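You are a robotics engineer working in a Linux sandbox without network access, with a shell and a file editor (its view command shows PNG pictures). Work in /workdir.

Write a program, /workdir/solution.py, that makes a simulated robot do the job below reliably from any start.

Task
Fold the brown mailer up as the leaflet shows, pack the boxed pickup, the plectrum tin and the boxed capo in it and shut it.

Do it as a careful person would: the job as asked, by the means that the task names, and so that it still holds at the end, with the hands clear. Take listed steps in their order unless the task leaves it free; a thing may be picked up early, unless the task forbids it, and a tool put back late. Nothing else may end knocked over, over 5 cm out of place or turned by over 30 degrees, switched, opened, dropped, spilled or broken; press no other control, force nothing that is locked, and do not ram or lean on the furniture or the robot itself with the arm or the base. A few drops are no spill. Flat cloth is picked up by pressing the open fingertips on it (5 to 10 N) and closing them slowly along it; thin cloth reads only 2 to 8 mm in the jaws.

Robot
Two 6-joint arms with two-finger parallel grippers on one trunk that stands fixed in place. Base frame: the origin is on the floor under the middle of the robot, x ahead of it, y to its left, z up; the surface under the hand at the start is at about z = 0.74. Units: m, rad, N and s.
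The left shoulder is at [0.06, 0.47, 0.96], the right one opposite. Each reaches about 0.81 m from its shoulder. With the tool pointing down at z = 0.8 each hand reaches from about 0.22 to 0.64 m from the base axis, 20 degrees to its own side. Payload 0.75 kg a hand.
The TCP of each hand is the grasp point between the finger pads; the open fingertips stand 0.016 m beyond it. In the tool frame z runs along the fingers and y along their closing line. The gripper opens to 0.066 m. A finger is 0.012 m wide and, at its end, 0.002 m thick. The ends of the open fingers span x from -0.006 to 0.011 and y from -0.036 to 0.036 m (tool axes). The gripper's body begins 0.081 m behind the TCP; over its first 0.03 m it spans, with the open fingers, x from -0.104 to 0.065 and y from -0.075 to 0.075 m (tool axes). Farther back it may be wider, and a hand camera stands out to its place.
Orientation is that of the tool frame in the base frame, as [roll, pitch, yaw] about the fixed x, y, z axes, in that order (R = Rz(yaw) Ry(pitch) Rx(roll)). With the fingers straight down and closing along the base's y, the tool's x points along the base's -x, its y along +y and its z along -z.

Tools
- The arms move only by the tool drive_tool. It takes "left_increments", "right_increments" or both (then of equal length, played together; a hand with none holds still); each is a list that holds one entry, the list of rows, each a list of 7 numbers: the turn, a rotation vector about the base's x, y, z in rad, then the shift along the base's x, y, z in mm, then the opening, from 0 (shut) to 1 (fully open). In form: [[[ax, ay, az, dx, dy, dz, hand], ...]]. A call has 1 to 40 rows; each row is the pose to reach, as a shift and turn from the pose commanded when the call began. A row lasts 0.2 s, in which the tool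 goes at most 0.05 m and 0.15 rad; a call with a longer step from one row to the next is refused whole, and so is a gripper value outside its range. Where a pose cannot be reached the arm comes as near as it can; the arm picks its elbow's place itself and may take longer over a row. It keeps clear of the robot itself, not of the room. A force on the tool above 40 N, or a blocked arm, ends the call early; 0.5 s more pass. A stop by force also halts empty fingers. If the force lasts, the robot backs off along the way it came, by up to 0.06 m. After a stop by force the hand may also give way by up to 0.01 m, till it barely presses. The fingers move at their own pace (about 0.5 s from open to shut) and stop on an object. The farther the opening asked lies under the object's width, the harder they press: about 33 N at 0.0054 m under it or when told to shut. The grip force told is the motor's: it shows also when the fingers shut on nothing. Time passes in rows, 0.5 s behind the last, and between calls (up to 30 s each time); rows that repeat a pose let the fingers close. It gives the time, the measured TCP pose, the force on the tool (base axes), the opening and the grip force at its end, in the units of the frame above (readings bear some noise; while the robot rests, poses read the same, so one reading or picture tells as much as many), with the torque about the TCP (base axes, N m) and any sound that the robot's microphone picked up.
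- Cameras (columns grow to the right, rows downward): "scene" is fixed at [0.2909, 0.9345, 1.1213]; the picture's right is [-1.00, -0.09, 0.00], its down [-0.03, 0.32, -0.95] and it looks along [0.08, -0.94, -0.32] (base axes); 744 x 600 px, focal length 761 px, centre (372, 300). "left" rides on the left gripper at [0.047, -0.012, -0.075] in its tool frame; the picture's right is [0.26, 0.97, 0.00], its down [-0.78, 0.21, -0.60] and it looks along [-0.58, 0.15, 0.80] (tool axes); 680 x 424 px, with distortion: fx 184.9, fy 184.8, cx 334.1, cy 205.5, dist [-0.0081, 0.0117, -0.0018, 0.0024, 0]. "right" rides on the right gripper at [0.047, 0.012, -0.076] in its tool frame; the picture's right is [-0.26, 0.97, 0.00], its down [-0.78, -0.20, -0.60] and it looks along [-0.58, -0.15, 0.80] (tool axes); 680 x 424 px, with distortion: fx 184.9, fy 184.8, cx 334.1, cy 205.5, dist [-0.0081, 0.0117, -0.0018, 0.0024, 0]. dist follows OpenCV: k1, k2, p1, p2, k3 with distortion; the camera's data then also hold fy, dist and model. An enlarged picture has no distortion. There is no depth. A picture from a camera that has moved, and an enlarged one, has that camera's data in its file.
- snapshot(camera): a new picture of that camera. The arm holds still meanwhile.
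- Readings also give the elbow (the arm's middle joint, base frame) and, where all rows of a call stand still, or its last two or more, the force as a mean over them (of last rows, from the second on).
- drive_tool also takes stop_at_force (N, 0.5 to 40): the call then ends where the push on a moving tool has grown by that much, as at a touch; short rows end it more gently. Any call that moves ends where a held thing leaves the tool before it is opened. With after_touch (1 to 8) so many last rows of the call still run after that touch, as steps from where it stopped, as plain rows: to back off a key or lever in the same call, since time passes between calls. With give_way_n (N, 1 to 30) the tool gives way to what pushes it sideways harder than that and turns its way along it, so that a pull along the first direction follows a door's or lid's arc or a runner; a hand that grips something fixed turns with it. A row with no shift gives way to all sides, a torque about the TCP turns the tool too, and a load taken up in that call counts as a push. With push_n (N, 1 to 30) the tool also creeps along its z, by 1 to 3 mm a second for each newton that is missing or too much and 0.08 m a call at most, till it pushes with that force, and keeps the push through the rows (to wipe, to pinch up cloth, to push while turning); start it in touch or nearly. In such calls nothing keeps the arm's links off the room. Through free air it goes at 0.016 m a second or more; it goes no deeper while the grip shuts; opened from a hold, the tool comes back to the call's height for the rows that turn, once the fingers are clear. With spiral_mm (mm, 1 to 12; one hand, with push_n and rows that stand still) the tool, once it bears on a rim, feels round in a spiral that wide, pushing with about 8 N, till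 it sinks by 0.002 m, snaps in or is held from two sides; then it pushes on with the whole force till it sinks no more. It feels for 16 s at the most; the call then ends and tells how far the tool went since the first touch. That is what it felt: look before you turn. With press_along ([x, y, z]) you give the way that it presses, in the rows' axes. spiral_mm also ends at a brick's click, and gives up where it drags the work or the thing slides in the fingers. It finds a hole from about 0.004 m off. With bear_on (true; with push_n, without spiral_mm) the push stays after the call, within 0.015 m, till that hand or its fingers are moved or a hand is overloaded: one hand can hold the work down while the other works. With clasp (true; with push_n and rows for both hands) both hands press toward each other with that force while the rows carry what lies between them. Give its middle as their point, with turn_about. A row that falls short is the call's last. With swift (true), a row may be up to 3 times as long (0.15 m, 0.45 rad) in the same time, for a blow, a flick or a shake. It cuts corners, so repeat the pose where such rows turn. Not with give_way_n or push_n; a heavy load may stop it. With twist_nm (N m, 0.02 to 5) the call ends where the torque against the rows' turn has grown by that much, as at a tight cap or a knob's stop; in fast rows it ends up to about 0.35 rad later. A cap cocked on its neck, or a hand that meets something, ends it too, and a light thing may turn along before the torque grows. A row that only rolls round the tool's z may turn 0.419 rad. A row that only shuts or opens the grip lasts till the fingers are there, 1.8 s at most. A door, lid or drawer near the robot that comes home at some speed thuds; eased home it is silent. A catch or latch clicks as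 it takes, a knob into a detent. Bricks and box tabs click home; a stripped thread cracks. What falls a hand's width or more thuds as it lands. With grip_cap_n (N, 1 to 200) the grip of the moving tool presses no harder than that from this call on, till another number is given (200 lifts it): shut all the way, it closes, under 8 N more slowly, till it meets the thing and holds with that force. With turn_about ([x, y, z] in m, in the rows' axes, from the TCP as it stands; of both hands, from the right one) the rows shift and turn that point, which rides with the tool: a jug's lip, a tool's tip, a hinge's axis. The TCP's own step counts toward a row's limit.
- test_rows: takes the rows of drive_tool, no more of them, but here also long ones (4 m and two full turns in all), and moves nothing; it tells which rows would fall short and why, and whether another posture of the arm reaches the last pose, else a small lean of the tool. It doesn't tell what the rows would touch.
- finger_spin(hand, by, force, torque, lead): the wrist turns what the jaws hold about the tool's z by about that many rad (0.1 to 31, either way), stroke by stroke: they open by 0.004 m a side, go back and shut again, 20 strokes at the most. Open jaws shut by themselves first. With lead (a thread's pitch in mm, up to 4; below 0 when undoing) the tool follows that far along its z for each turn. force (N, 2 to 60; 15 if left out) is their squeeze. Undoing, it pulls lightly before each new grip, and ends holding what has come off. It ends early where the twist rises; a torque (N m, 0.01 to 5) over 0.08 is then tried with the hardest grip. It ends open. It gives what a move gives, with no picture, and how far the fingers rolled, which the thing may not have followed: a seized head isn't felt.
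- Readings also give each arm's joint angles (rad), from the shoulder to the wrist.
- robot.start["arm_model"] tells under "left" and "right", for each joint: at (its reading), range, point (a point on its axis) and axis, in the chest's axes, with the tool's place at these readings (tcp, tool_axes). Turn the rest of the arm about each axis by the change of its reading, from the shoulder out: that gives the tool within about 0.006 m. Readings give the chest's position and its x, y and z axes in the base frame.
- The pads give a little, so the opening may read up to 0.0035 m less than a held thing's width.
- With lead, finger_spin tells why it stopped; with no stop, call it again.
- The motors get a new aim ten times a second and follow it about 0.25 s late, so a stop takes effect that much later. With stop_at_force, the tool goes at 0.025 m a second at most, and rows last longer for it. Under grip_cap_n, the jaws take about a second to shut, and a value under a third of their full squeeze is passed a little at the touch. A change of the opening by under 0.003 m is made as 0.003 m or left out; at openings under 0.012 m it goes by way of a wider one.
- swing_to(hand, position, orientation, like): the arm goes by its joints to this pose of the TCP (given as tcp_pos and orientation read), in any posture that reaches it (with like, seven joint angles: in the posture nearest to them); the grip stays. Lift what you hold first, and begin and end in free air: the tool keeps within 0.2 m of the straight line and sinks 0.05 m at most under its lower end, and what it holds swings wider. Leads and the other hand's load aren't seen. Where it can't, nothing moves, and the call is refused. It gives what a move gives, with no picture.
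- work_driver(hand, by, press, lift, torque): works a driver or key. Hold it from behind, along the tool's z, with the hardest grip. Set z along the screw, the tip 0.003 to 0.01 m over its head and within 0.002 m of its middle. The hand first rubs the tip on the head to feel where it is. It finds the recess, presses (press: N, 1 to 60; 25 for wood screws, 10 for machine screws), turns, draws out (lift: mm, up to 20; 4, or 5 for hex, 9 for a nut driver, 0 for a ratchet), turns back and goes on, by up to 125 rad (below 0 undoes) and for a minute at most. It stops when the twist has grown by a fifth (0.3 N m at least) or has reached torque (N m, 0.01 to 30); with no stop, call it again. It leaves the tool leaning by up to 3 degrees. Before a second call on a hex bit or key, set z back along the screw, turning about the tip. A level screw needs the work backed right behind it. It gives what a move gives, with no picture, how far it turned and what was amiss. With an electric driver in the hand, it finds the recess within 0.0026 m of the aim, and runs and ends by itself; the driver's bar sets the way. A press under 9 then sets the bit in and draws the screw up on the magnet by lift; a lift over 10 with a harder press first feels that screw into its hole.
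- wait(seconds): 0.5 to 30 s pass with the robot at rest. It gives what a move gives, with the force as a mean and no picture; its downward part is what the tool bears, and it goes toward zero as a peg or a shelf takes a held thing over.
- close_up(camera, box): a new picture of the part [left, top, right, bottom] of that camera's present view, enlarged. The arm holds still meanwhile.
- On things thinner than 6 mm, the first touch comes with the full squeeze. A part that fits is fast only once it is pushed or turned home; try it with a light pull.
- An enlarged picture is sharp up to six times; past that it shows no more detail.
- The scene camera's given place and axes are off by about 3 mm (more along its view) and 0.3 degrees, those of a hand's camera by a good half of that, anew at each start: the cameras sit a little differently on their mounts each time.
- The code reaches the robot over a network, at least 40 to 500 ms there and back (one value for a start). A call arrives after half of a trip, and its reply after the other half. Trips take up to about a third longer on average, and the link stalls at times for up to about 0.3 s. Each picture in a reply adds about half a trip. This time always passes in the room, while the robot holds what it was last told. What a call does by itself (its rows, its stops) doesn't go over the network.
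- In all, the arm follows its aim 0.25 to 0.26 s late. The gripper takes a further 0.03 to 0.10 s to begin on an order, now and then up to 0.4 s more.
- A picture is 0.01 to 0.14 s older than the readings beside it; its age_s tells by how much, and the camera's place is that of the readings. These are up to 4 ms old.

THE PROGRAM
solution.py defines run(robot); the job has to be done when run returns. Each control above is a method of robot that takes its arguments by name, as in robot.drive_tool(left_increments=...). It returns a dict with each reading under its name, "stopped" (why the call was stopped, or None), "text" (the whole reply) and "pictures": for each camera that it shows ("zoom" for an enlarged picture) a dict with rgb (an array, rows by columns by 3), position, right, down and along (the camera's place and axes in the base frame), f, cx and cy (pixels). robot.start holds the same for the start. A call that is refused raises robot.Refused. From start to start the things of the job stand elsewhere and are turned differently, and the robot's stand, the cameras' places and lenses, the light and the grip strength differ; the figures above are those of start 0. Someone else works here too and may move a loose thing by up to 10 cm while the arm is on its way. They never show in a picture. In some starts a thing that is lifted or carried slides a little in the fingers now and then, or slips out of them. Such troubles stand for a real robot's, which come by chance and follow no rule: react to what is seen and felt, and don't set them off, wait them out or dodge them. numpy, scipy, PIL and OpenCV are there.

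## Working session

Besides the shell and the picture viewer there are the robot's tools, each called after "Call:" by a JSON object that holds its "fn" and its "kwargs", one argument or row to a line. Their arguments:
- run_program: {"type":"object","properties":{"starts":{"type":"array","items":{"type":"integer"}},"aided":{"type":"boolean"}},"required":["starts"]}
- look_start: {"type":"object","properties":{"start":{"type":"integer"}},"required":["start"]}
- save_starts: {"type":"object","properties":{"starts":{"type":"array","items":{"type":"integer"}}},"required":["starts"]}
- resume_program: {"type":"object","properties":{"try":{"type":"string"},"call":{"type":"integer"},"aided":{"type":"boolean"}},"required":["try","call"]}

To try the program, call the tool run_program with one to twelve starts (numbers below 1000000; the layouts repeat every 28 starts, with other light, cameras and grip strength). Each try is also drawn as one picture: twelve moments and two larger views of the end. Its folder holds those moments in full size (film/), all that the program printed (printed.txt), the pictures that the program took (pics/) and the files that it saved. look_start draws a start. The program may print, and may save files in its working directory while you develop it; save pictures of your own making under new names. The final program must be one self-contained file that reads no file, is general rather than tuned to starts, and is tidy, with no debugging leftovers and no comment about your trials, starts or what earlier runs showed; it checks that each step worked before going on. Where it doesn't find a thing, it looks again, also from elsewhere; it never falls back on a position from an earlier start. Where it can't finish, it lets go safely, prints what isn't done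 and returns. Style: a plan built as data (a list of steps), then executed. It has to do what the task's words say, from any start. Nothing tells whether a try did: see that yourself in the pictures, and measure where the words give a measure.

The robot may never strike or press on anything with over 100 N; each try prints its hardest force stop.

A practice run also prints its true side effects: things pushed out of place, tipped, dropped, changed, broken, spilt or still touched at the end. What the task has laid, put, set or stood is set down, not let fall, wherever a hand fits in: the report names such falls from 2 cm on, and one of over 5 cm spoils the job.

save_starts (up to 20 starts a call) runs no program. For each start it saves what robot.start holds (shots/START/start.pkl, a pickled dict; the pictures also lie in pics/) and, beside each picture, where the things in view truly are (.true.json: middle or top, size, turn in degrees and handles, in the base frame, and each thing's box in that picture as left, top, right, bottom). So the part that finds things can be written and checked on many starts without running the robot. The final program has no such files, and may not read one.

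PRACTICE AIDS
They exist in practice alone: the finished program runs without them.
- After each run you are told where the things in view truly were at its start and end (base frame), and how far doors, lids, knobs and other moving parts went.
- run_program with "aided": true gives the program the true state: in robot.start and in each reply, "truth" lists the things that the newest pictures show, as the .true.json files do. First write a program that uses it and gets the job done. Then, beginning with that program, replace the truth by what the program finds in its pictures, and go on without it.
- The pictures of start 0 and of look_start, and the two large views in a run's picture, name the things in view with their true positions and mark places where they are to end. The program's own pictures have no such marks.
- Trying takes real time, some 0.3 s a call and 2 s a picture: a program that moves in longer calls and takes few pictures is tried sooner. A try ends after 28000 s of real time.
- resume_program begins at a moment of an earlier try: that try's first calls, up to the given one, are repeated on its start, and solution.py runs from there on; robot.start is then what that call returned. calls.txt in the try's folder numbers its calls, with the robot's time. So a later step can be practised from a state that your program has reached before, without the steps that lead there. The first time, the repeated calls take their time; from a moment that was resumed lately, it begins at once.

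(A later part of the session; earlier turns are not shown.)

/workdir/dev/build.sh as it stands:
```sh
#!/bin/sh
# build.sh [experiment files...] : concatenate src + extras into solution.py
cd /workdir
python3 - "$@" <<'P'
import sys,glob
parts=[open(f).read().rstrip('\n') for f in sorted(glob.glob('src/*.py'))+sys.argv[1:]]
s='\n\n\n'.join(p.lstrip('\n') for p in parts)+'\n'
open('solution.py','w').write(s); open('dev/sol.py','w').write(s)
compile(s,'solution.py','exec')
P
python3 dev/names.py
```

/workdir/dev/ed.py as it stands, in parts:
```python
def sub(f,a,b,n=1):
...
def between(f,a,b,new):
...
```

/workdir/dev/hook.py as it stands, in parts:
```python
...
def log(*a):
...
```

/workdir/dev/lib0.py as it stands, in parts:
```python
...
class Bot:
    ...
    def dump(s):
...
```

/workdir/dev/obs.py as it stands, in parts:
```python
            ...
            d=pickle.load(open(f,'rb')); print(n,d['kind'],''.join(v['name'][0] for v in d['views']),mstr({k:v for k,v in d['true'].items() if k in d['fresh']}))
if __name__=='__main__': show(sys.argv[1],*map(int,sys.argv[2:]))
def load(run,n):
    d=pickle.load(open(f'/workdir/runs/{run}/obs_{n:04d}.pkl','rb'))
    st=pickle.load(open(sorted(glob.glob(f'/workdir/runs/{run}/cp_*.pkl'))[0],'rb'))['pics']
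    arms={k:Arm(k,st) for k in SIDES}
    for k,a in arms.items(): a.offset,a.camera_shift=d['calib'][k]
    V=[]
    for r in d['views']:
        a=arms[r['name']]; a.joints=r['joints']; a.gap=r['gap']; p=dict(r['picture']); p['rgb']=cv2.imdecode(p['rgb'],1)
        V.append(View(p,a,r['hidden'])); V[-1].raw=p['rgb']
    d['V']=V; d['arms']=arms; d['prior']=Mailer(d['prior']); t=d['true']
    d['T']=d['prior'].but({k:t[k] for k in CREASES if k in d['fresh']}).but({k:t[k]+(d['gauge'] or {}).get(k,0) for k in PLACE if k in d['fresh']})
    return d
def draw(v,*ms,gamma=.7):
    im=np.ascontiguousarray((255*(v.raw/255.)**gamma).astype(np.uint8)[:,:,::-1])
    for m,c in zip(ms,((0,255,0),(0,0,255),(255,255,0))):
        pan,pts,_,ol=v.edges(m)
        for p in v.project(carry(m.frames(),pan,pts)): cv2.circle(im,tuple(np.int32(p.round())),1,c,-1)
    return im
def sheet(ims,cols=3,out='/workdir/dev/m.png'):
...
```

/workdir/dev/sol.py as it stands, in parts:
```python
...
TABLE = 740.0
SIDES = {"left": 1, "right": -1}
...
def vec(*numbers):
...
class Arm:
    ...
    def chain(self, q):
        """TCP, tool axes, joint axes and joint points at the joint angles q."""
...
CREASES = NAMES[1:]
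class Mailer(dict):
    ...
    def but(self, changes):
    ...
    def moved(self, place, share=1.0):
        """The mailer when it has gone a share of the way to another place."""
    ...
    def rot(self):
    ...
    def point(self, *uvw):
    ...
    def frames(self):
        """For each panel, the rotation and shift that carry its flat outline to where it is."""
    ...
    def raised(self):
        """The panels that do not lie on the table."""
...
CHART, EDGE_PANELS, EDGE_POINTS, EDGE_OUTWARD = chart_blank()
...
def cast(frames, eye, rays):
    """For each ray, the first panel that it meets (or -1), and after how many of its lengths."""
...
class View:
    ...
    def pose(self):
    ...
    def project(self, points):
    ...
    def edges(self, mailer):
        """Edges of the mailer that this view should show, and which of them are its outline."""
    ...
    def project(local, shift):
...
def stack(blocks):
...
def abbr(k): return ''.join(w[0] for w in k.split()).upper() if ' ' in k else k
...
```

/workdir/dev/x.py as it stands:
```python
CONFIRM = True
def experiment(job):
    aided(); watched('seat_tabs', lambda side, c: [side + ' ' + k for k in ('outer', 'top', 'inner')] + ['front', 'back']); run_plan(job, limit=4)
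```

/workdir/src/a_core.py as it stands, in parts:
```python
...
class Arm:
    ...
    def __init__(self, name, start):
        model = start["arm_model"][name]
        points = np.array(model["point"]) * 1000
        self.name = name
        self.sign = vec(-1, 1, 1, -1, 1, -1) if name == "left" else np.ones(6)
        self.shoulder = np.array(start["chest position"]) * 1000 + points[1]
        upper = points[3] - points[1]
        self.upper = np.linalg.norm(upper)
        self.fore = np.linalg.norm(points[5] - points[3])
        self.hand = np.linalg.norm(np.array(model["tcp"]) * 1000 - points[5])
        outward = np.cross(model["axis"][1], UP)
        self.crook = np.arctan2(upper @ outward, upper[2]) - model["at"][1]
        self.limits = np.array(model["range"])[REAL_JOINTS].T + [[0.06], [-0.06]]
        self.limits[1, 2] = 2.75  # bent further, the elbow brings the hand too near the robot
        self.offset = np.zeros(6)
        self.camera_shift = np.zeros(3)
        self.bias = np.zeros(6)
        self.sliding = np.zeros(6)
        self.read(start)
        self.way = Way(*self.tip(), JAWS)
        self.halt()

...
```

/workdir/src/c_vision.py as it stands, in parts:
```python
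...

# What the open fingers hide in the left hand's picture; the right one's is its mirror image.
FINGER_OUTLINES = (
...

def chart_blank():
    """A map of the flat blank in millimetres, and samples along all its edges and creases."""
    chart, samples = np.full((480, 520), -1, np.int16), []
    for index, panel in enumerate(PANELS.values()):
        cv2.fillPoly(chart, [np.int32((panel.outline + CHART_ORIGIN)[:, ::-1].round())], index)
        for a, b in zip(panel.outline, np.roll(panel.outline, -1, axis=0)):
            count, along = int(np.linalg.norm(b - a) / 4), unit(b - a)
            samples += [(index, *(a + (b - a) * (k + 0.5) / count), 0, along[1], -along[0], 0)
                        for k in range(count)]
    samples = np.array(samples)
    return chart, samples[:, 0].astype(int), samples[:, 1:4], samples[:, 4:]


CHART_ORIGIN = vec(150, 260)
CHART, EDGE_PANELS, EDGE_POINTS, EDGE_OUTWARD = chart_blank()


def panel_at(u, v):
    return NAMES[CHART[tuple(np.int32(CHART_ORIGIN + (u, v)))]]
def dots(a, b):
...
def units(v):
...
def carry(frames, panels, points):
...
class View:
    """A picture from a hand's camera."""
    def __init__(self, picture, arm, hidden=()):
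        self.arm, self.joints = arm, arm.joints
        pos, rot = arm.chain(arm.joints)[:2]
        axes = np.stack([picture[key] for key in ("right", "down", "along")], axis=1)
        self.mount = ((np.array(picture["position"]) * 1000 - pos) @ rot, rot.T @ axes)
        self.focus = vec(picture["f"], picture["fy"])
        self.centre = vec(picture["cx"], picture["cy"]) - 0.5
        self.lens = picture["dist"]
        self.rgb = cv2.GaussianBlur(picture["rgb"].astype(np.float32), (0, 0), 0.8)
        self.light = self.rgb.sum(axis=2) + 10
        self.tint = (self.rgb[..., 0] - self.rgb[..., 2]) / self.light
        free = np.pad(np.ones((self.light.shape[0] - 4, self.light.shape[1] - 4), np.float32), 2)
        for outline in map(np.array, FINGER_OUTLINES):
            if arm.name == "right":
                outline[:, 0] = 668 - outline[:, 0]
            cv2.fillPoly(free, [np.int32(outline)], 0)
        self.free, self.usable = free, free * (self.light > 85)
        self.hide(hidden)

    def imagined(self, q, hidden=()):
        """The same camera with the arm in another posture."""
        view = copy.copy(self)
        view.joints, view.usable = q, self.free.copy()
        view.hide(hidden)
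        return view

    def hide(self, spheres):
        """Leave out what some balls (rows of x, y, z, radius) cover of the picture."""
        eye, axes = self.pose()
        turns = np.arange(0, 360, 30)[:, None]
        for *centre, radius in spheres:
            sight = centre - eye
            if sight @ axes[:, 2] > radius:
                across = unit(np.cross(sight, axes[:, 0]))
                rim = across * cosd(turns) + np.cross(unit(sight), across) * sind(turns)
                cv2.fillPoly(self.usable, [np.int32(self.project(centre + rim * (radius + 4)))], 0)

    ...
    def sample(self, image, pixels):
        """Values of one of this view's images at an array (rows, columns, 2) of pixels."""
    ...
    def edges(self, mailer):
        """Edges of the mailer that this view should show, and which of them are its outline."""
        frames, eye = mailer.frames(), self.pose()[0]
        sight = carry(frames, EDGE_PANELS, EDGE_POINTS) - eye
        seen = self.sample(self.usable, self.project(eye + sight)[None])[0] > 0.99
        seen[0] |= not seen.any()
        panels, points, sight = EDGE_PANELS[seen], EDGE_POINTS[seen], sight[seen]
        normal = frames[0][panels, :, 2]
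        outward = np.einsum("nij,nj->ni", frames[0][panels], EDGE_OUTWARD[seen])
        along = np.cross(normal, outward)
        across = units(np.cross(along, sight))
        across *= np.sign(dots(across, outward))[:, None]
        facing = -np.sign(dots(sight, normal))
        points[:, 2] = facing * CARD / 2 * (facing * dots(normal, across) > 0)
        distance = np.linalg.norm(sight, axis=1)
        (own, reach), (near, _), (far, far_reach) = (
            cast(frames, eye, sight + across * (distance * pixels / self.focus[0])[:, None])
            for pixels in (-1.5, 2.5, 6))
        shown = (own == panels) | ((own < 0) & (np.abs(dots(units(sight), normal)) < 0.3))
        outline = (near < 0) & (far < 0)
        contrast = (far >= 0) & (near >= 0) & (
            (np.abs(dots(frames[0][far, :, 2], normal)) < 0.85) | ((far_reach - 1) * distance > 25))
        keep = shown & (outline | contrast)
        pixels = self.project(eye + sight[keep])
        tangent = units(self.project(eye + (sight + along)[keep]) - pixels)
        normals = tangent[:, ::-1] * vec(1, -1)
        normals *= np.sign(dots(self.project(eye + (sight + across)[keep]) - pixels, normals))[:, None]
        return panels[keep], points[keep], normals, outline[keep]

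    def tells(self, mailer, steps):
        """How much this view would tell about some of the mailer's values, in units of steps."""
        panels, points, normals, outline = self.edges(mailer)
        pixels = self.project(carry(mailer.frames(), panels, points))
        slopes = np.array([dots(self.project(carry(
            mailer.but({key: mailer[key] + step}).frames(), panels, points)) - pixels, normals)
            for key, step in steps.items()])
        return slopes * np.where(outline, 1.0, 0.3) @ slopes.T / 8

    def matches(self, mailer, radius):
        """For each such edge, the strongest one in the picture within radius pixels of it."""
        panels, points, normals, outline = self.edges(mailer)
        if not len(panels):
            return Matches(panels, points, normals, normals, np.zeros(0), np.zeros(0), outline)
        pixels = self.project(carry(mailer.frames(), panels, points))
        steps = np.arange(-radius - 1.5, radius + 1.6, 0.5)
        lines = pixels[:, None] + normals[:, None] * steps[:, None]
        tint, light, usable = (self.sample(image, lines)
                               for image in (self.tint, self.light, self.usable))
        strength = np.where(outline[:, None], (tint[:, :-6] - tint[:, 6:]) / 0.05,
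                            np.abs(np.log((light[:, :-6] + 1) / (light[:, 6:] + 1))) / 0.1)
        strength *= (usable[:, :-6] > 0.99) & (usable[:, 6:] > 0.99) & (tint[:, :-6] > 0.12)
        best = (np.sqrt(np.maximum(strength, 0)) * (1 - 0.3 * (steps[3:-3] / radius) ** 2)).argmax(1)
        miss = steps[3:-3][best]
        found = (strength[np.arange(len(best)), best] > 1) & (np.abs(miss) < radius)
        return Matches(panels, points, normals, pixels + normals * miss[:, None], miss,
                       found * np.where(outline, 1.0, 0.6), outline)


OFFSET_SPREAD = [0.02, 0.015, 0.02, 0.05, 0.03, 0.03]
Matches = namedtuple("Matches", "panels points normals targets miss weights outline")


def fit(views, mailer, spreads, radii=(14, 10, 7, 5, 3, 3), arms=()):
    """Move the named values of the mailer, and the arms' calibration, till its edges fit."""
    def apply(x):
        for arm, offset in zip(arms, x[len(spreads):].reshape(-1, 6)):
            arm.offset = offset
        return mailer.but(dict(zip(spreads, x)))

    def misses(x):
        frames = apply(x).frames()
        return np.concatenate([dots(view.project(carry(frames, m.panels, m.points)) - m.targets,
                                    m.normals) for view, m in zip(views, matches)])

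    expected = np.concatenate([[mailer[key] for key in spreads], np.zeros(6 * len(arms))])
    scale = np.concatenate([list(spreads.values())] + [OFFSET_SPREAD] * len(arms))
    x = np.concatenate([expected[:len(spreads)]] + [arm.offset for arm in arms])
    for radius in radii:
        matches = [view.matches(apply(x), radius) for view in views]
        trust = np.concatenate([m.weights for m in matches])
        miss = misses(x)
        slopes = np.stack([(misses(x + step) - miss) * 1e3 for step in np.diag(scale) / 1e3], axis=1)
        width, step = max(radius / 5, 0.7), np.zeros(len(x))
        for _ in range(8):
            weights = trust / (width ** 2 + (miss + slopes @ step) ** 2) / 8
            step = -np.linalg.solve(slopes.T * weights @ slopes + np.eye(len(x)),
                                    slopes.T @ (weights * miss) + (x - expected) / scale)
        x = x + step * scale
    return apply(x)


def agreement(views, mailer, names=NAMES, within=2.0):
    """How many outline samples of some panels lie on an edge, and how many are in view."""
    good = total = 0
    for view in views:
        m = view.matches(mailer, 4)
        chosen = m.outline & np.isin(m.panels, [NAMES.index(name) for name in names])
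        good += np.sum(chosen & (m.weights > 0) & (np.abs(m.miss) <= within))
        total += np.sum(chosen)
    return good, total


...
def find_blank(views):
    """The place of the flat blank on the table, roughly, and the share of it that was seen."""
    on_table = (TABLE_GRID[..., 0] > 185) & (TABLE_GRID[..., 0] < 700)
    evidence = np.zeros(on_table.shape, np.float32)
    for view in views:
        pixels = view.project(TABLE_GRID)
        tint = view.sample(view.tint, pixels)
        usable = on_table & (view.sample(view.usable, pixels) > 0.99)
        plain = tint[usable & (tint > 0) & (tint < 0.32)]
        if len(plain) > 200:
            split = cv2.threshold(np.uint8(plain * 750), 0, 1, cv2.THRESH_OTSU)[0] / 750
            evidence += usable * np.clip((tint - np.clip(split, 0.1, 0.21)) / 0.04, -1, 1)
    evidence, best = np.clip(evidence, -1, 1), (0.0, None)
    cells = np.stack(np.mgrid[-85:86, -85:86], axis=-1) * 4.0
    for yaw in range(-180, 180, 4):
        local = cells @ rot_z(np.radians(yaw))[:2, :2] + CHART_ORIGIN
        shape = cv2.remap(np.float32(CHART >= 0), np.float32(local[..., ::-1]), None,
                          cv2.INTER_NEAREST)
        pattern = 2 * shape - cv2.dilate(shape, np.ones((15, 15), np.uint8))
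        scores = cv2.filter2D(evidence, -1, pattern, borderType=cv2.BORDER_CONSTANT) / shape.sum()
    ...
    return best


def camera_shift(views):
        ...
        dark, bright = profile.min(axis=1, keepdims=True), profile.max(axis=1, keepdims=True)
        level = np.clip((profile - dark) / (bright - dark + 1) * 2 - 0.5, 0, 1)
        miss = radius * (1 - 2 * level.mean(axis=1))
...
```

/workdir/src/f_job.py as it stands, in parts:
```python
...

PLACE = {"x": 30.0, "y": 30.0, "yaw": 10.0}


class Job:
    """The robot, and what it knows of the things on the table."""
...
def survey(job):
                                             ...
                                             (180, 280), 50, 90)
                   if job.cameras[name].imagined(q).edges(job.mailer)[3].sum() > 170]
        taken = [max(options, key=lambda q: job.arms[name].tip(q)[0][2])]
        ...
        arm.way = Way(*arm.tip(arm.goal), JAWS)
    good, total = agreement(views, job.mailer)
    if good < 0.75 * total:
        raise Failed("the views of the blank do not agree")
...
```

View /workdir/dev/m.png

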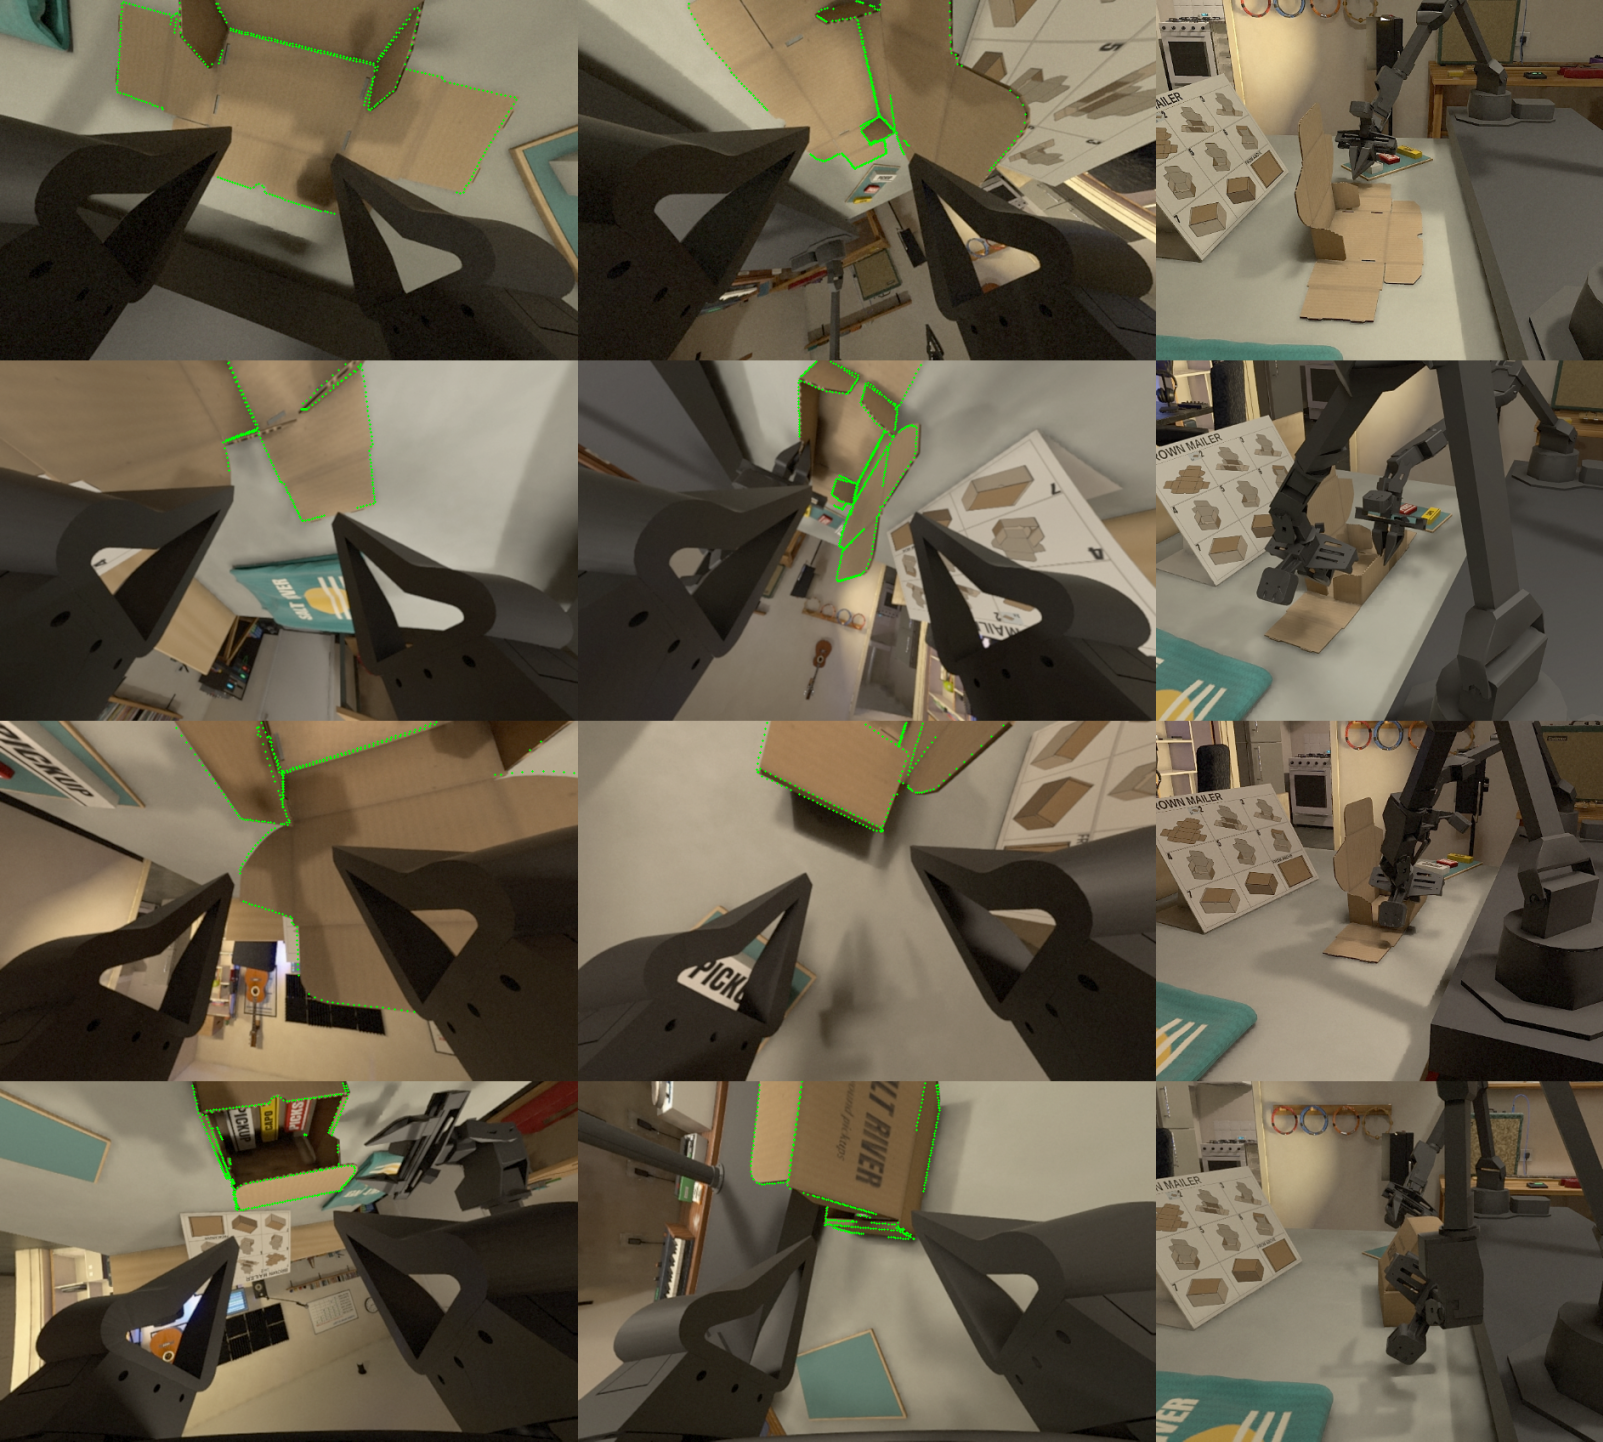

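```bash
cd /workdir/dev; cat > vd.py <<'P'
from obs import *
import time
RUNS=[r.split('/')[-1] for r in sorted(glob.glob('/workdir/runs/0[78][3-9]_*')+glob.glob('/workdir/runs/08[1-9]_*')+glob.glob('/workdir/runs/09*')) if glob.glob(r+'/obs_*')]
def index(kind,runs=None):
    for run in runs or RUNS:
        for f in sorted(glob.glob(f'/workdir/runs/{run}/obs_*.pkl')):
            if pickle.load(open(f,'rb'))['kind']==kind: yield run,int(f[-8:-4])
def rays(v,px):
    K=np.array([[v.focus[0],0,v.centre[0]],[0,v.focus[1],v.centre[1]],[0,0,1]]); p=cv2.undistortPoints(px[:,None].astype(np.float32),K,np.array(v.lens))[:,0]
    return np.column_stack([p,np.ones(len(p))])@v.pose()[1].T
P
python3 - <<'P'
from vd import *
px=np.stack(np.meshgrid(np.arange(5,680,7),np.arange(5,424,7)),-1).reshape(-1,2)
for run in RUNS:
    if run[:3] not in('073','074','077'): continue
    S={n:([],[]) for n in SIDES}
    for _,n in list(index('inspect',[run]))[::2]:
        d=load(run,n)
        for v in d['V']:
            r=rays(v,px); eye=v.pose()[0]; hit,_=cast(d['T'].frames(),eye,r); ok=v.usable[px[:,1],px[:,0]]>.5
            g=eye+r*((TABLE-eye[2])/np.minimum(r[:,2],-1e-3))[:,None]; tab=(hit<0)&(g[:,0]>200)&(g[:,0]<620)&(g[:,1]>-140)&(g[:,1]<400)
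            t=v.tint[px[:,1],px[:,0]]; S[v.arm.name][0].extend(t[ok&(hit>=0)]); S[v.arm.name][1].extend(t[ok&tab])
    print(run,*['%s card %s table %s'%(n[0],np.percentile(S[n][0],(5,25,50,95)).round(2).tolist(),np.percentile(S[n][1],(10,50,90)).round(2).tolist()) for n in SIDES if S[n][0]])
t=time.time()
for i in range(50): v.edges(d['T'])
print((time.time()-t)/50,len(EDGE_POINTS)); t=time.time()
for i in range(50): d['T'].frames()
print((time.time()-t)/50)
P
```

```text
073_start0 l card [0.2, 0.21, 0.21, 0.28] table [0.07, 0.08, 0.09] r card [0.11, 0.23, 0.24, 0.33] table [0.1, 0.1, 0.23]
073_start19 l card [0.22, 0.23, 0.24, 0.29] table [0.09, 0.11, 0.11] r card [0.21, 0.22, 0.23, 0.27] table [0.08, 0.09, 0.1]
074_start28 l card [0.22, 0.23, 0.24, 0.28] table [0.1, 0.1, 0.11] r card [0.2, 0.21, 0.22, 0.25] table [0.07, 0.08, 0.09]
074_start32 l card [0.29, 0.3, 0.31, 0.34] table [0.17, 0.18, 0.19] r card [0.23, 0.24, 0.24, 0.28] table [0.1, 0.11, 0.13]
074_start38 l card [0.16, 0.17, 0.18, 0.21] table [0.03, 0.04, 0.05] r card [0.21, 0.22, 0.23, 0.28] table [0.08, 0.09, 0.1]
074_start41 l card [0.24, 0.25, 0.25, 0.29] table [0.11, 0.11, 0.12] r card [0.22, 0.23, 0.24, 0.28] table [0.09, 0.1, 0.11]
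074_start47 l card [0.17, 0.18, 0.18, 0.23] table [0.05, 0.06, 0.06] r card [0.18, 0.19, 0.2, 0.24] table [0.06, 0.07, 0.09]
074_start55 l card [0.22, 0.23, 0.23, 0.27] table [0.1, 0.1, 0.11] r card [0.22, 0.23, 0.24, 0.28] table [0.09, 0.1, 0.11]
077_start29 l card [0.21, 0.21, 0.22, 0.31] table [0.08, 0.09, 0.09] r card [0.18, 0.21, 0.22, 0.31] table [0.07, 0.08, 0.09]
077_start33 l card [0.18, 0.19, 0.2, 0.24] table [0.05, 0.06, 0.07] r card [0.18, 0.22, 0.23, 0.31] table [0.08, 0.09, 0.1]
077_start36 l card [0.2, 0.21, 0.22, 0.27] table [0.08, 0.09, 0.09] r card [0.23, 0.24, 0.25, 0.3] table [0.1, 0.11, 0.12]
077_start44 l card [0.22, 0.23, 0.23, 0.27] table [0.1, 0.1, 0.11] r card [0.21, 0.22, 0.22, 0.27] table [0.08, 0.09, 0.13]
077_start50 l card [0.21, 0.22, 0.23, 0.29] table [0.08, 0.09, 0.1] r card [0.21, 0.22, 0.23, 0.27] table [0.08, 0.09, 0.1]
077_start53 l card [0.22, 0.24, 0.25, 0.31] table [0.1, 0.11, 0.12] r card [0.21, 0.23, 0.24, 0.32] table [0.09, 0.1, 0.11]
0.004131908416748047 1509
0.00018093109130859375
```

```bash
cd /workdir/dev; python3 - <<'P'
from vd import *
F=np.array([(x,y,16-d) for d,xs,ys in ((-1,(-2.5,10),(-1,3)),(14,(-8,13.5),(-1,8)),(36,(-17,19),(1,22)),(62,(-27,25),(2,34)),(90,(-30,28),(2,40))) for x in xs for y in ys],float)
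ims=[];seen=set()
for run,n in index('confirm',['077_start29','077_start53']):
    d=load(run,n); v=d['V'][0]; gap=d['views'][0]['gap']; key=(v.arm.name,round(gap/22))
    if key in seen: continue
    seen.add(key); im=draw(v,gamma=.5); pos,rot=v.arm.chain(v.joints+v.arm.offset)[:2]
    for s in (1,-1):
        P=(F+vec(0,gap/2,0))*vec(1,s,1); px=v.project(pos+P@rot.T)
        cv2.polylines(im,[cv2.convexHull(np.int32(px))],True,(0,255,0),1)
    cv2.putText(im,'%s %.0f'%(v.arm.name,gap),(5,20),0,.7,(0,255,255),2); ims.append(cv2.resize(im,None,fx=.75,fy=.75))
sheet(ims[:6],3)
P
```

```text
(no output)
```

View /workdir/dev/m.png

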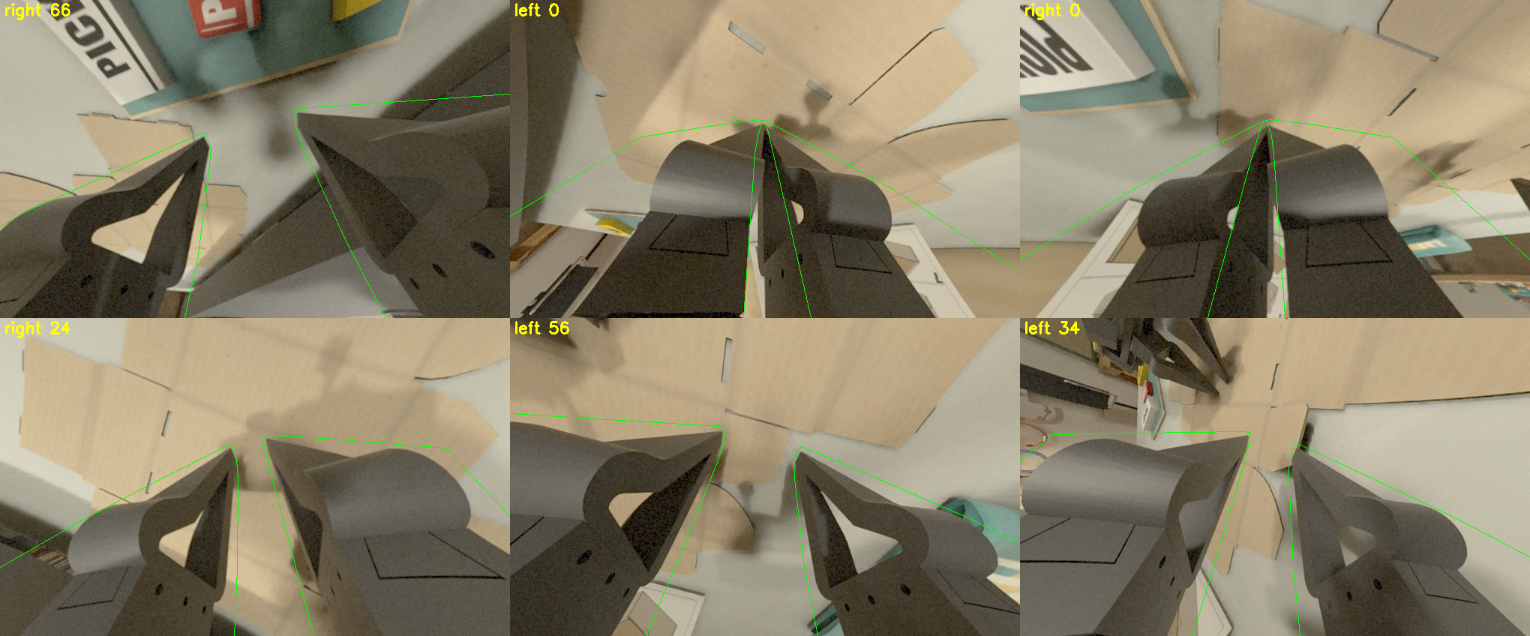

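```bash
cd /workdir; cp -r src src_bak12; python3 - <<'P'
import sys; sys.path.insert(0,'dev')
from ed import *
f='src/c_vision.py'
between(f,'# What the open fingers hide','def chart_blank','''# Corners of a solid that encloses one finger of the shut gripper (tool axes).
FINGER_CORNERS = np.array([(x, y, z) for z, across, thick in (
    (17, (-2.5, 10), (-1, 3)), (2, (-8, 13.5), (-1, 8)), (-20, (-17, 19), (1, 22)),
    (-46, (-27, 24), (2, 32)), (-74, (-30, 26), (2, 36))) for x in across for y in thick])
TABLE_GRID = np.stack(np.meshgrid(np.arange(-100, 900, 4.0), np.arange(-700, 760, 4.0), [TABLE],
                                  indexing="ij"), axis=-1)[:, :, 0]
CARD_TINT = 0.065  # half as much redder than blue as card is, beside the table


''')
sub(f,'''CHART, EDGE_PANELS, EDGE_POINTS, EDGE_OUTWARD = chart_blank()
''','''CHART, EDGE_PANELS, EDGE_POINTS, EDGE_OUTWARD = chart_blank()
FACE_CELLS = np.argwhere(cv2.erode(np.uint8(CHART >= 0), np.ones((9, 9)))[::11, ::11]) * 11
FACE_PANELS, FACE_POINTS = CHART[tuple(FACE_CELLS.T)], (FACE_CELLS - CHART_ORIGIN) @ np.eye(2, 3)
''')
between(f,'''        self.rgb = cv2.GaussianBlur''','''    def imagined''','''        self.rgb = cv2.GaussianBlur(picture["rgb"].astype(np.float32), (0, 0), 0.8) + 3
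        self.free = np.pad(np.ones(np.subtract(self.rgb.shape[:2], 4), np.float32), 2)
        for side in (1, -1):
            finger = (FINGER_CORNERS + vec(0, arm.gap / 2, 0)) * vec(1, side, 1) - self.mount[0]
            pixels = self.distort((finger - arm.camera_shift) @ self.mount[1])
            cv2.fillConvexPoly(self.free, cv2.convexHull(np.int32(pixels)), 0)
        self.free = cv2.erode(self.free, np.ones((5, 5)))
        if arm.white is None:
            arm.white = self.table_colour()
        self.rgb /= arm.white
        self.light = self.rgb.mean(axis=2)
        self.tint = (self.rgb[..., 0] - self.rgb[..., 2]) / self.light / 3
        self.usable = self.free * (self.light > 0.14)
        self.hide(hidden)

    def table_colour(self):
        """The colour of the bare table: of what is bright and not teal, the least brown."""
        pixels = self.project(TABLE_GRID[75:180, 85:280])
        rgb = self.sample(self.rgb, pixels)[self.sample(self.free, pixels) > 0.99]
        light = rgb.sum(axis=1)
        rgb = rgb[(rgb[:, 1] - rgb[:, 0] < 0.05 * light) & (light > 0.6 * np.median(light))]
        tint = (rgb[:, 0] - rgb[:, 2]) / rgb.sum(axis=1)
        return np.median(rgb[tint < np.percentile(tint, 15) + 0.04], axis=0)

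''')
sub(f,'''        eye, axes = self.pose()
        local = (points - eye) @ axes
        flat =''','''        eye, axes = self.pose()
        return self.distort((points - eye) @ axes)

    def distort(self, local):
        flat =''')
between(f,'''        pixels = self.project(eye + sight[keep])''','''    def tells''','''        pixels = self.project(eye + sight[keep])
        tangent = self.project(eye + (sight + along)[keep]) - pixels
        normals = units(tangent)[:, ::-1] * vec(1, -1)
        normals *= np.sign(dots(self.project(eye + (sight + across)[keep]) - pixels, normals))[:, None]
        worth = np.minimum(np.linalg.norm(tangent, axis=1) * 2, 1) * np.where(outline[keep], 1, 0.5)
        return Edges(panels[keep], points[keep], pixels, normals, outline[keep], worth)

''')
between(f,'''        panels, points, normals, outline = self.edges(mailer)
        pixels = self.project(carry(mailer.frames(), panels, points))
        slopes''','''def fit(''','''        e = self.edges(mailer)
        slopes = np.array([dots(self.project(carry(
            mailer.but({key: mailer[key] + step}).frames(), e.panels, e.points)) - e.pixels, e.normals)
            for key, step in steps.items()])
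        return slopes * e.worth ** 2 @ slopes.T / 8

    def matches(self, mailer, radius):
        """Such edges; for each, how far off the best one within radius pixels is, and how clear."""
        e = self.edges(mailer)
        if not len(e.panels):
            return e, np.zeros(0), np.zeros(0)
        steps = np.arange(-radius - 1.5, radius + 1.6, 0.5)
        lines = e.pixels[:, None] + e.normals[:, None] * steps[:, None]
        tint, light, usable = (self.sample(image, lines)
                               for image in (self.tint, self.light, self.usable))
        contrast = np.abs(np.log((light[:, :-6] + 0.01) / (light[:, 6:] + 0.01))) / 0.1
        strength = np.where(e.outline[:, None], (tint[:, :-6] - tint[:, 6:]) / 0.05, contrast)
        strength *= (usable[:, :-6] > 0.99) & (usable[:, 6:] > 0.99) & (tint[:, :-6] > CARD_TINT)
        best = (np.sqrt(np.maximum(strength, 0)) * (1 - 0.3 * (steps[3:-3] / radius) ** 2)).argmax(1)
        miss = steps[3:-3][best]
        return e, miss, (strength[np.arange(len(best)), best] > 1) & (np.abs(miss) < radius)

    def brown(self, points):
        """For an array of points: 1 where the picture shows card, -1 where it does not, else 0."""
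        pixels = self.project(points)
        return (np.clip((self.sample(self.tint, pixels) - CARD_TINT) / 0.03, -1, 1)
                * self.sample(self.usable, pixels))

    def support(self, mailer):
        """The weight of what this view says for a state of the mailer, and of what it says against."""
        e, miss, found = self.matches(mailer, 4)
        good = found / (1 + (miss / 2.5) ** 4)
        faces = self.brown(carry(mailer.frames(), FACE_PANELS, FACE_POINTS)[None])
        return vec(e.worth @ good, e.worth @ (1 - good) - np.minimum(faces, 0).sum())


Edges = namedtuple("Edges", "panels points pixels normals outline worth")
OFFSET_SPREAD = [0.02, 0.015, 0.02, 0.05, 0.03, 0.03]


''')
sub(f,'''        return np.concatenate([dots(view.project(carry(frames, m.panels, m.points)) - m.targets,
                                    m.normals) for view, m in zip(views, matches)])''','''        return np.concatenate([
            dots(view.project(carry(frames, e.panels, e.points)) - e.pixels, e.normals) - off
            for view, (e, off, _) in zip(views, matches)])''')
sub(f,'trust = np.concatenate([m.weights for m in matches])','trust = np.concatenate([e.worth * found for e, _, found in matches])')
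between(f,'def agreement(','''    cells = np.stack(np.mgrid''','''def agreement(views, mailer):
    """The share of what some views show that speaks for a state of the mailer."""
    good, bad = sum(view.support(mailer) for view in views)
    return good / (good + bad + 10)


def merit(views, mailer):
    good, bad = sum(view.support(mailer) for view in views)
    return good - 0.6 * bad


def scan(views, mailer, crease):
    """The mailer with the angle of one crease that suits some views best."""
    def best(angles):
        return max(angles, key=lambda angle: merit(views, mailer.but({crease: angle}))
                   - min(abs(angle - mailer[crease]) / 8, 3))

    low, high = RANGES[crease.split(maxsplit=1)[-1]]
    step = 3 if crease in ("back", "lid") else 5
    angle = best([mailer[crease], *np.arange(low, high + 1, step)])
    return mailer.but({crease: best(angle + vec(-0.4, 0, 0.4) * step)})


RANGES = {"front": (0, 105), "back": (0, 165), "lid": (-12, 96), "tuck": (0, 125), "wing": (-15, 135),
          "front ear": (-20, 125), "back ear": (-60, 125), "outer": (0, 95), "top": (0, 100),
          "inner": (0, 120)}


def search_place(views, mailer, reach):
    """The place within some reach of the supposed one that suits some views best."""
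    shifts = np.stack(np.meshgrid(*[np.linspace(-reach, reach, 25)] * 2, [0]), -1).reshape(-1, 1, 3)
    found = []
    for yaw in mailer["yaw"] + np.linspace(-0.3, 0.3, 9) * reach:
        points = carry(mailer.but({"yaw": yaw}).frames(), FACE_PANELS[::3], FACE_POINTS[::3])
        scores = sum(np.minimum(view.brown(points + shifts), 0.4).sum(axis=1) for view in views)
        found += [(scores[i], *(mailer.point(0, 0, 0) + shifts[i, 0])[:2], yaw)
                  for i in np.argsort(scores)[-12:]]
    starts = [mailer.place]
    for _, *place in sorted(found, reverse=True):
        if len(starts) < 6 and cdist([place], starts).min() > reach / 6:
            starts.append(place)
    return max((fit(views, mailer.moved(place), PLACE, (20, 14, 9, 6, 4)) for place in starts),
               key=lambda option: merit(views, option))


def refine(views, mailer, creases, reach):
    """From a guess at the mailer: its place, then its unknown creases one by one, then all at once."""
    mailer = search_place(views, mailer, reach)
    for _ in range(2):
        for crease in sorted(creases, key=CREASES.index):
            mailer = scan(views, mailer, crease)
        mailer = fit(views, mailer, {**PLACE, **dict.fromkeys(mailer.raised(), 1.5),
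                                     **dict.fromkeys(creases, 5.0)}, (7, 5, 3, 3))
    return mailer


PLACE = {"x": 30.0, "y": 30.0, "yaw": 10.0}


def find_blank(views):
    """The place of the flat blank on the table, roughly, and the share of it that was seen."""
    on_table = (TABLE_GRID[..., 0] > 185) & (TABLE_GRID[..., 0] < 700) & (TABLE_GRID[..., 1] > -350)
    evidence = np.float32(np.clip(sum(view.brown(TABLE_GRID) for view in views), -1, 1) * on_table)
    best = (0.0, None)
''')
sub(f,'(bright - dark + 1)','(bright - dark + 0.01)')
sub('src/f_job.py','''PLACE = {"x": 30.0, "y": 30.0, "yaw": 10.0}


''','')
sub('src/f_job.py','.edges(job.mailer)[3].sum() > 170','.edges(job.mailer).outline.sum() > 170')
sub('src/f_job.py','''    good, total = agreement(views, job.mailer)
    if good < 0.75 * total:''','''    if agreement(views, job.mailer) < 0.65:''')
sub('src/a_core.py','''        self.camera_shift = np.zeros(3)
''','''        self.camera_shift, self.white = np.zeros(3), None
''')
sub('dev/obs.py','''    for k,a in arms.items(): a.offset''','''    for k,a in arms.items(): View(st['pictures'][k],a); a.offset''')
sub('dev/obs.py','pan,pts,_,ol=v.edges(m)','pan,pts=v.edges(m)[:2]')
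P
sh dev/build.sh dev/hook.py dev/x.py; cd dev; python3 - <<'P'
from vd import *
px=np.stack(np.meshgrid(np.arange(5,680,7),np.arange(5,424,7)),-1).reshape(-1,2)
for run in RUNS:
    if run[:3] not in('073','074','077'): continue
    S={n:([],[],[]) for n in SIDES}; A=[]
    for _,n in list(index('inspect',[run]))[::2]:
        d=load(run,n); A.append(agreement(d['V'],fit(d['V'],d['T'],PLACE,(5,3,3))))
        for v in d['V']:
            r=rays(v,px); eye=v.pose()[0]; hit,_=cast(d['T'].frames(),eye,r); ok=v.usable[px[:,1],px[:,0]]>.5
            g=eye+r*((TABLE-eye[2])/np.minimum(r[:,2],-1e-3))[:,None]; tab=(hit<0)&(g[:,0]>200)&(g[:,0]<620)&(g[:,1]>-140)&(g[:,1]<400)
            t=v.tint[px[:,1],px[:,0]]; S[v.arm.name][0].extend(t[ok&(hit>=0)]); S[v.arm.name][1].extend(t[ok&tab]); S[v.arm.name][2].extend(v.light[px[:,1],px[:,0]][ok&tab])
    print(run[-7:],*['%s c %s t %.3f L %.2f'%(n[0],np.percentile(S[n][0],(10,50)).round(2).tolist(),np.median(S[n][1]),np.median(S[n][2])) for n in SIDES if S[n][0]],np.int32(np.array(A)*100))
P
```

```text
_start0 l c [0.12, 0.14] t -0.002 L 0.92 r c [0.12, 0.14] t -0.002 L 1.05 [82 91 21 83 84]
start19 l c [0.13, 0.14] t -0.001 L 0.95 r c [0.13, 0.15] t -0.002 L 0.93 [85 76 72 81 90 88 84 83 83 83 86]
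start28 l c [0.13, 0.14] t -0.001 L 0.94 r c [0.13, 0.14] t -0.002 L 1.03 [62 77 76 93 90 85 73 86]
start32 l c [0.13, 0.14] t -0.004 L 1.02 r c [0.12, 0.14] t -0.003 L 1.09 [84 80 76 77 81 82]
start38 l c [0.13, 0.14] t -0.004 L 1.01 r c [0.13, 0.14] t -0.002 L 1.02 [88 83 80 86 82 85 87 88 85 69 80]
start41 l c [0.13, 0.14] t -0.005 L 1.00 r c [0.13, 0.15] t -0.004 L 1.08 [91 79 71 82 90]
start47 l c [0.13, 0.14] t 0.002 L 0.95 r c [0.12, 0.13] t -0.001 L 0.96 [90 92 75 75 83 83]
start55 l c [0.12, 0.13] t -0.002 L 1.00 r c [0.12, 0.14] t -0.006 L 1.30 [84 79 74 83 89]
start29 l c [0.13, 0.14] t -0.001 L 1.11 r c [0.13, 0.15] t -0.003 L 0.96 [70 91 78 85 80 88 81 88 79 89 64 72 70 76 81]
start33 l c [0.13, 0.14] t -0.004 L 0.91 r c [0.13, 0.15] t -0.002 L 0.95 [84 88 87 86 86 77 80 76 77 87 67 58 70 76 75]
start36 l c [0.13, 0.14] t 0.000 L 0.99 r c [0.13, 0.14] t -0.004 L 1.02 [79 83 74 80 86 85 84 85 77]
start44 l c [0.13, 0.14] t -0.000 L 0.83 r c [0.13, 0.14] t 0.001 L 0.87 [89 69 75 87]
start50 l c [0.12, 0.13] t -0.010 L 1.07 r c [0.12, 0.14] t -0.010 L 1.18 [86 77 76 82 80 88 85 84 80 73 64]
start53 l c [0.13, 0.15] t -0.005 L 1.06 r c [0.12, 0.14] t -0.005 L 1.01 [74 75 85 76 79 88 80 80 70 68 73 71 66 86]
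```

```bash
cd /workdir/dev; cat > ev.py <<'P'
from vd import *
import os
from multiprocessing import Pool
cv2.setNumThreads(1)
def one(a):
    run,n=a; d=load(run,n); t=time.time(); T=fit(d['V'],d['T'],{'x':4.,'y':4.,'yaw':1.5},(6,4,3,3))
    m=refine(d['V'],d['prior'],d['focus'],100 if len(d['focus'])>8 else 45)
    return run,n,dict(m),dict(T),d['focus'],d['fresh'],agreement(d['V'],m),agreement(d['V'],T),time.time()-t,dict(d['prior'])
def report(R,lim=6):
    E={}
    for run,n,m,T,focus,fresh,a,aT,dt,prior in R:
        bad=[]
        for k in list(PLACE)+[c for c in focus if c in fresh]:
            e=m[k]-T[k]; kk=k.replace('left ','').replace('right ','')
            if kk=='top': continue
            if kk=='inner': e+=m[k[:-5]+'top']-T[k[:-5]+'top']
            E.setdefault(kk,[]).append(abs(e))
            if abs(e)>{'x':4,'y':4,'yaw':2,'back':3,'inner':15}.get(kk,lim): bad.append('%s %.0f/%.0f(%.0f)'%(abbr(k),m[k],T[k],prior[k]))
        if bad: print(run[1:3]+run[-3:],n,'a %.2f/%.2f'%(a,aT),'ALL' if len(focus)>8 else '',*bad)
    print({k:(len(v),*np.percentile(v,(50,90)).round(1).tolist()) for k,v in E.items()},'time',np.mean([r[8] for r in R]))
if __name__=='__main__':
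    L=[a for a in index('inspect') if a[0][:3] in sys.argv[1:]]
    with Pool(2) as p: R=p.map(one,L,4)
    pickle.dump(R,open('/tmp/ev.pkl','wb')); report(R)
P
OMP_NUM_THREADS=1 OPENBLAS_NUM_THREADS=1 timeout 570 python3 ev.py 077 074
```

```text
74t28 229 a 0.92/0.91  RFE 38/1(1)
74t32 125 a 0.78/0.77  LBE 28/20(20)
74t38 307 a 0.87/0.87  RFE 31/1(1)
74t38 437 a 0.84/0.85 ALL LFE 118/86(86) RFE 97/90(90) RBE 103/90(90)
74t38 445 a 0.83/0.81 ALL LBE 96/85(85)
74t41 242 a 0.87/0.87 ALL RW -6/0(0)
74t55 127 a 0.74/0.74  LBE 29/20(20)
77t29 404 a 0.84/0.85 ALL RFE 98/90(90)
77t29 427 a 0.90/0.89 ALL RBE 80/90(90)
77t29 583 a 0.74/0.75 ALL x 290/302(374) front 105/90(90) back 82/91(89) lid 17/8(-0) RI 103/85(98)
77t29 618 a 0.81/0.90  y 90/86(87)
77t33 121 a 0.80/0.78  LBE 27/20(20)
77t33 603 a 0.75/0.73 ALL RBE 25/90(90)
77t33 622 a 0.74/0.76  LW 110/97(90)
77t36 408 a 0.50/0.77  RO 92/48(90) RI 122/71(90)
77t44 126 a 0.77/0.76  LBE 27/20(20)
77t50 427 a 0.59/0.73 ALL back 104/91(89) lid 2/24(1) LW -7/-1(0) RFE 67/90(90) RBE 53/90(90) RW -8/1(-0)
77t50 442 a 0.82/0.79 ALL RBE 80/90(90)
77t50 457 a 0.64/0.64 ALL front 107/90(90)
77t53 531 a 0.51/0.67 ALL x 354/301(373) y 95/88(94) front 30/90(90) back 114/91(89) lid -4/10(-0) tuck 39/59(56) RFE 128/90(90)
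{'x': (212, 0.2, 0.9), 'y': (212, 0.2, 1.0), 'yaw': (212, 0.1, 0.3), 'back ear': (135, 1.2, 5.2), 'back': (53, 0.6, 1.9), 'front ear': (109, 1.2, 5.1), 'front': (52, 1.0, 2.8), 'outer': (68, 1.2, 3.0), 'inner': (61, 2.8, 7.9), 'lid': (46, 1.0, 3.7), 'tuck': (43, 1.2, 4.1), 'wing': (73, 1.0, 3.7)} time 4.453623939235255
```

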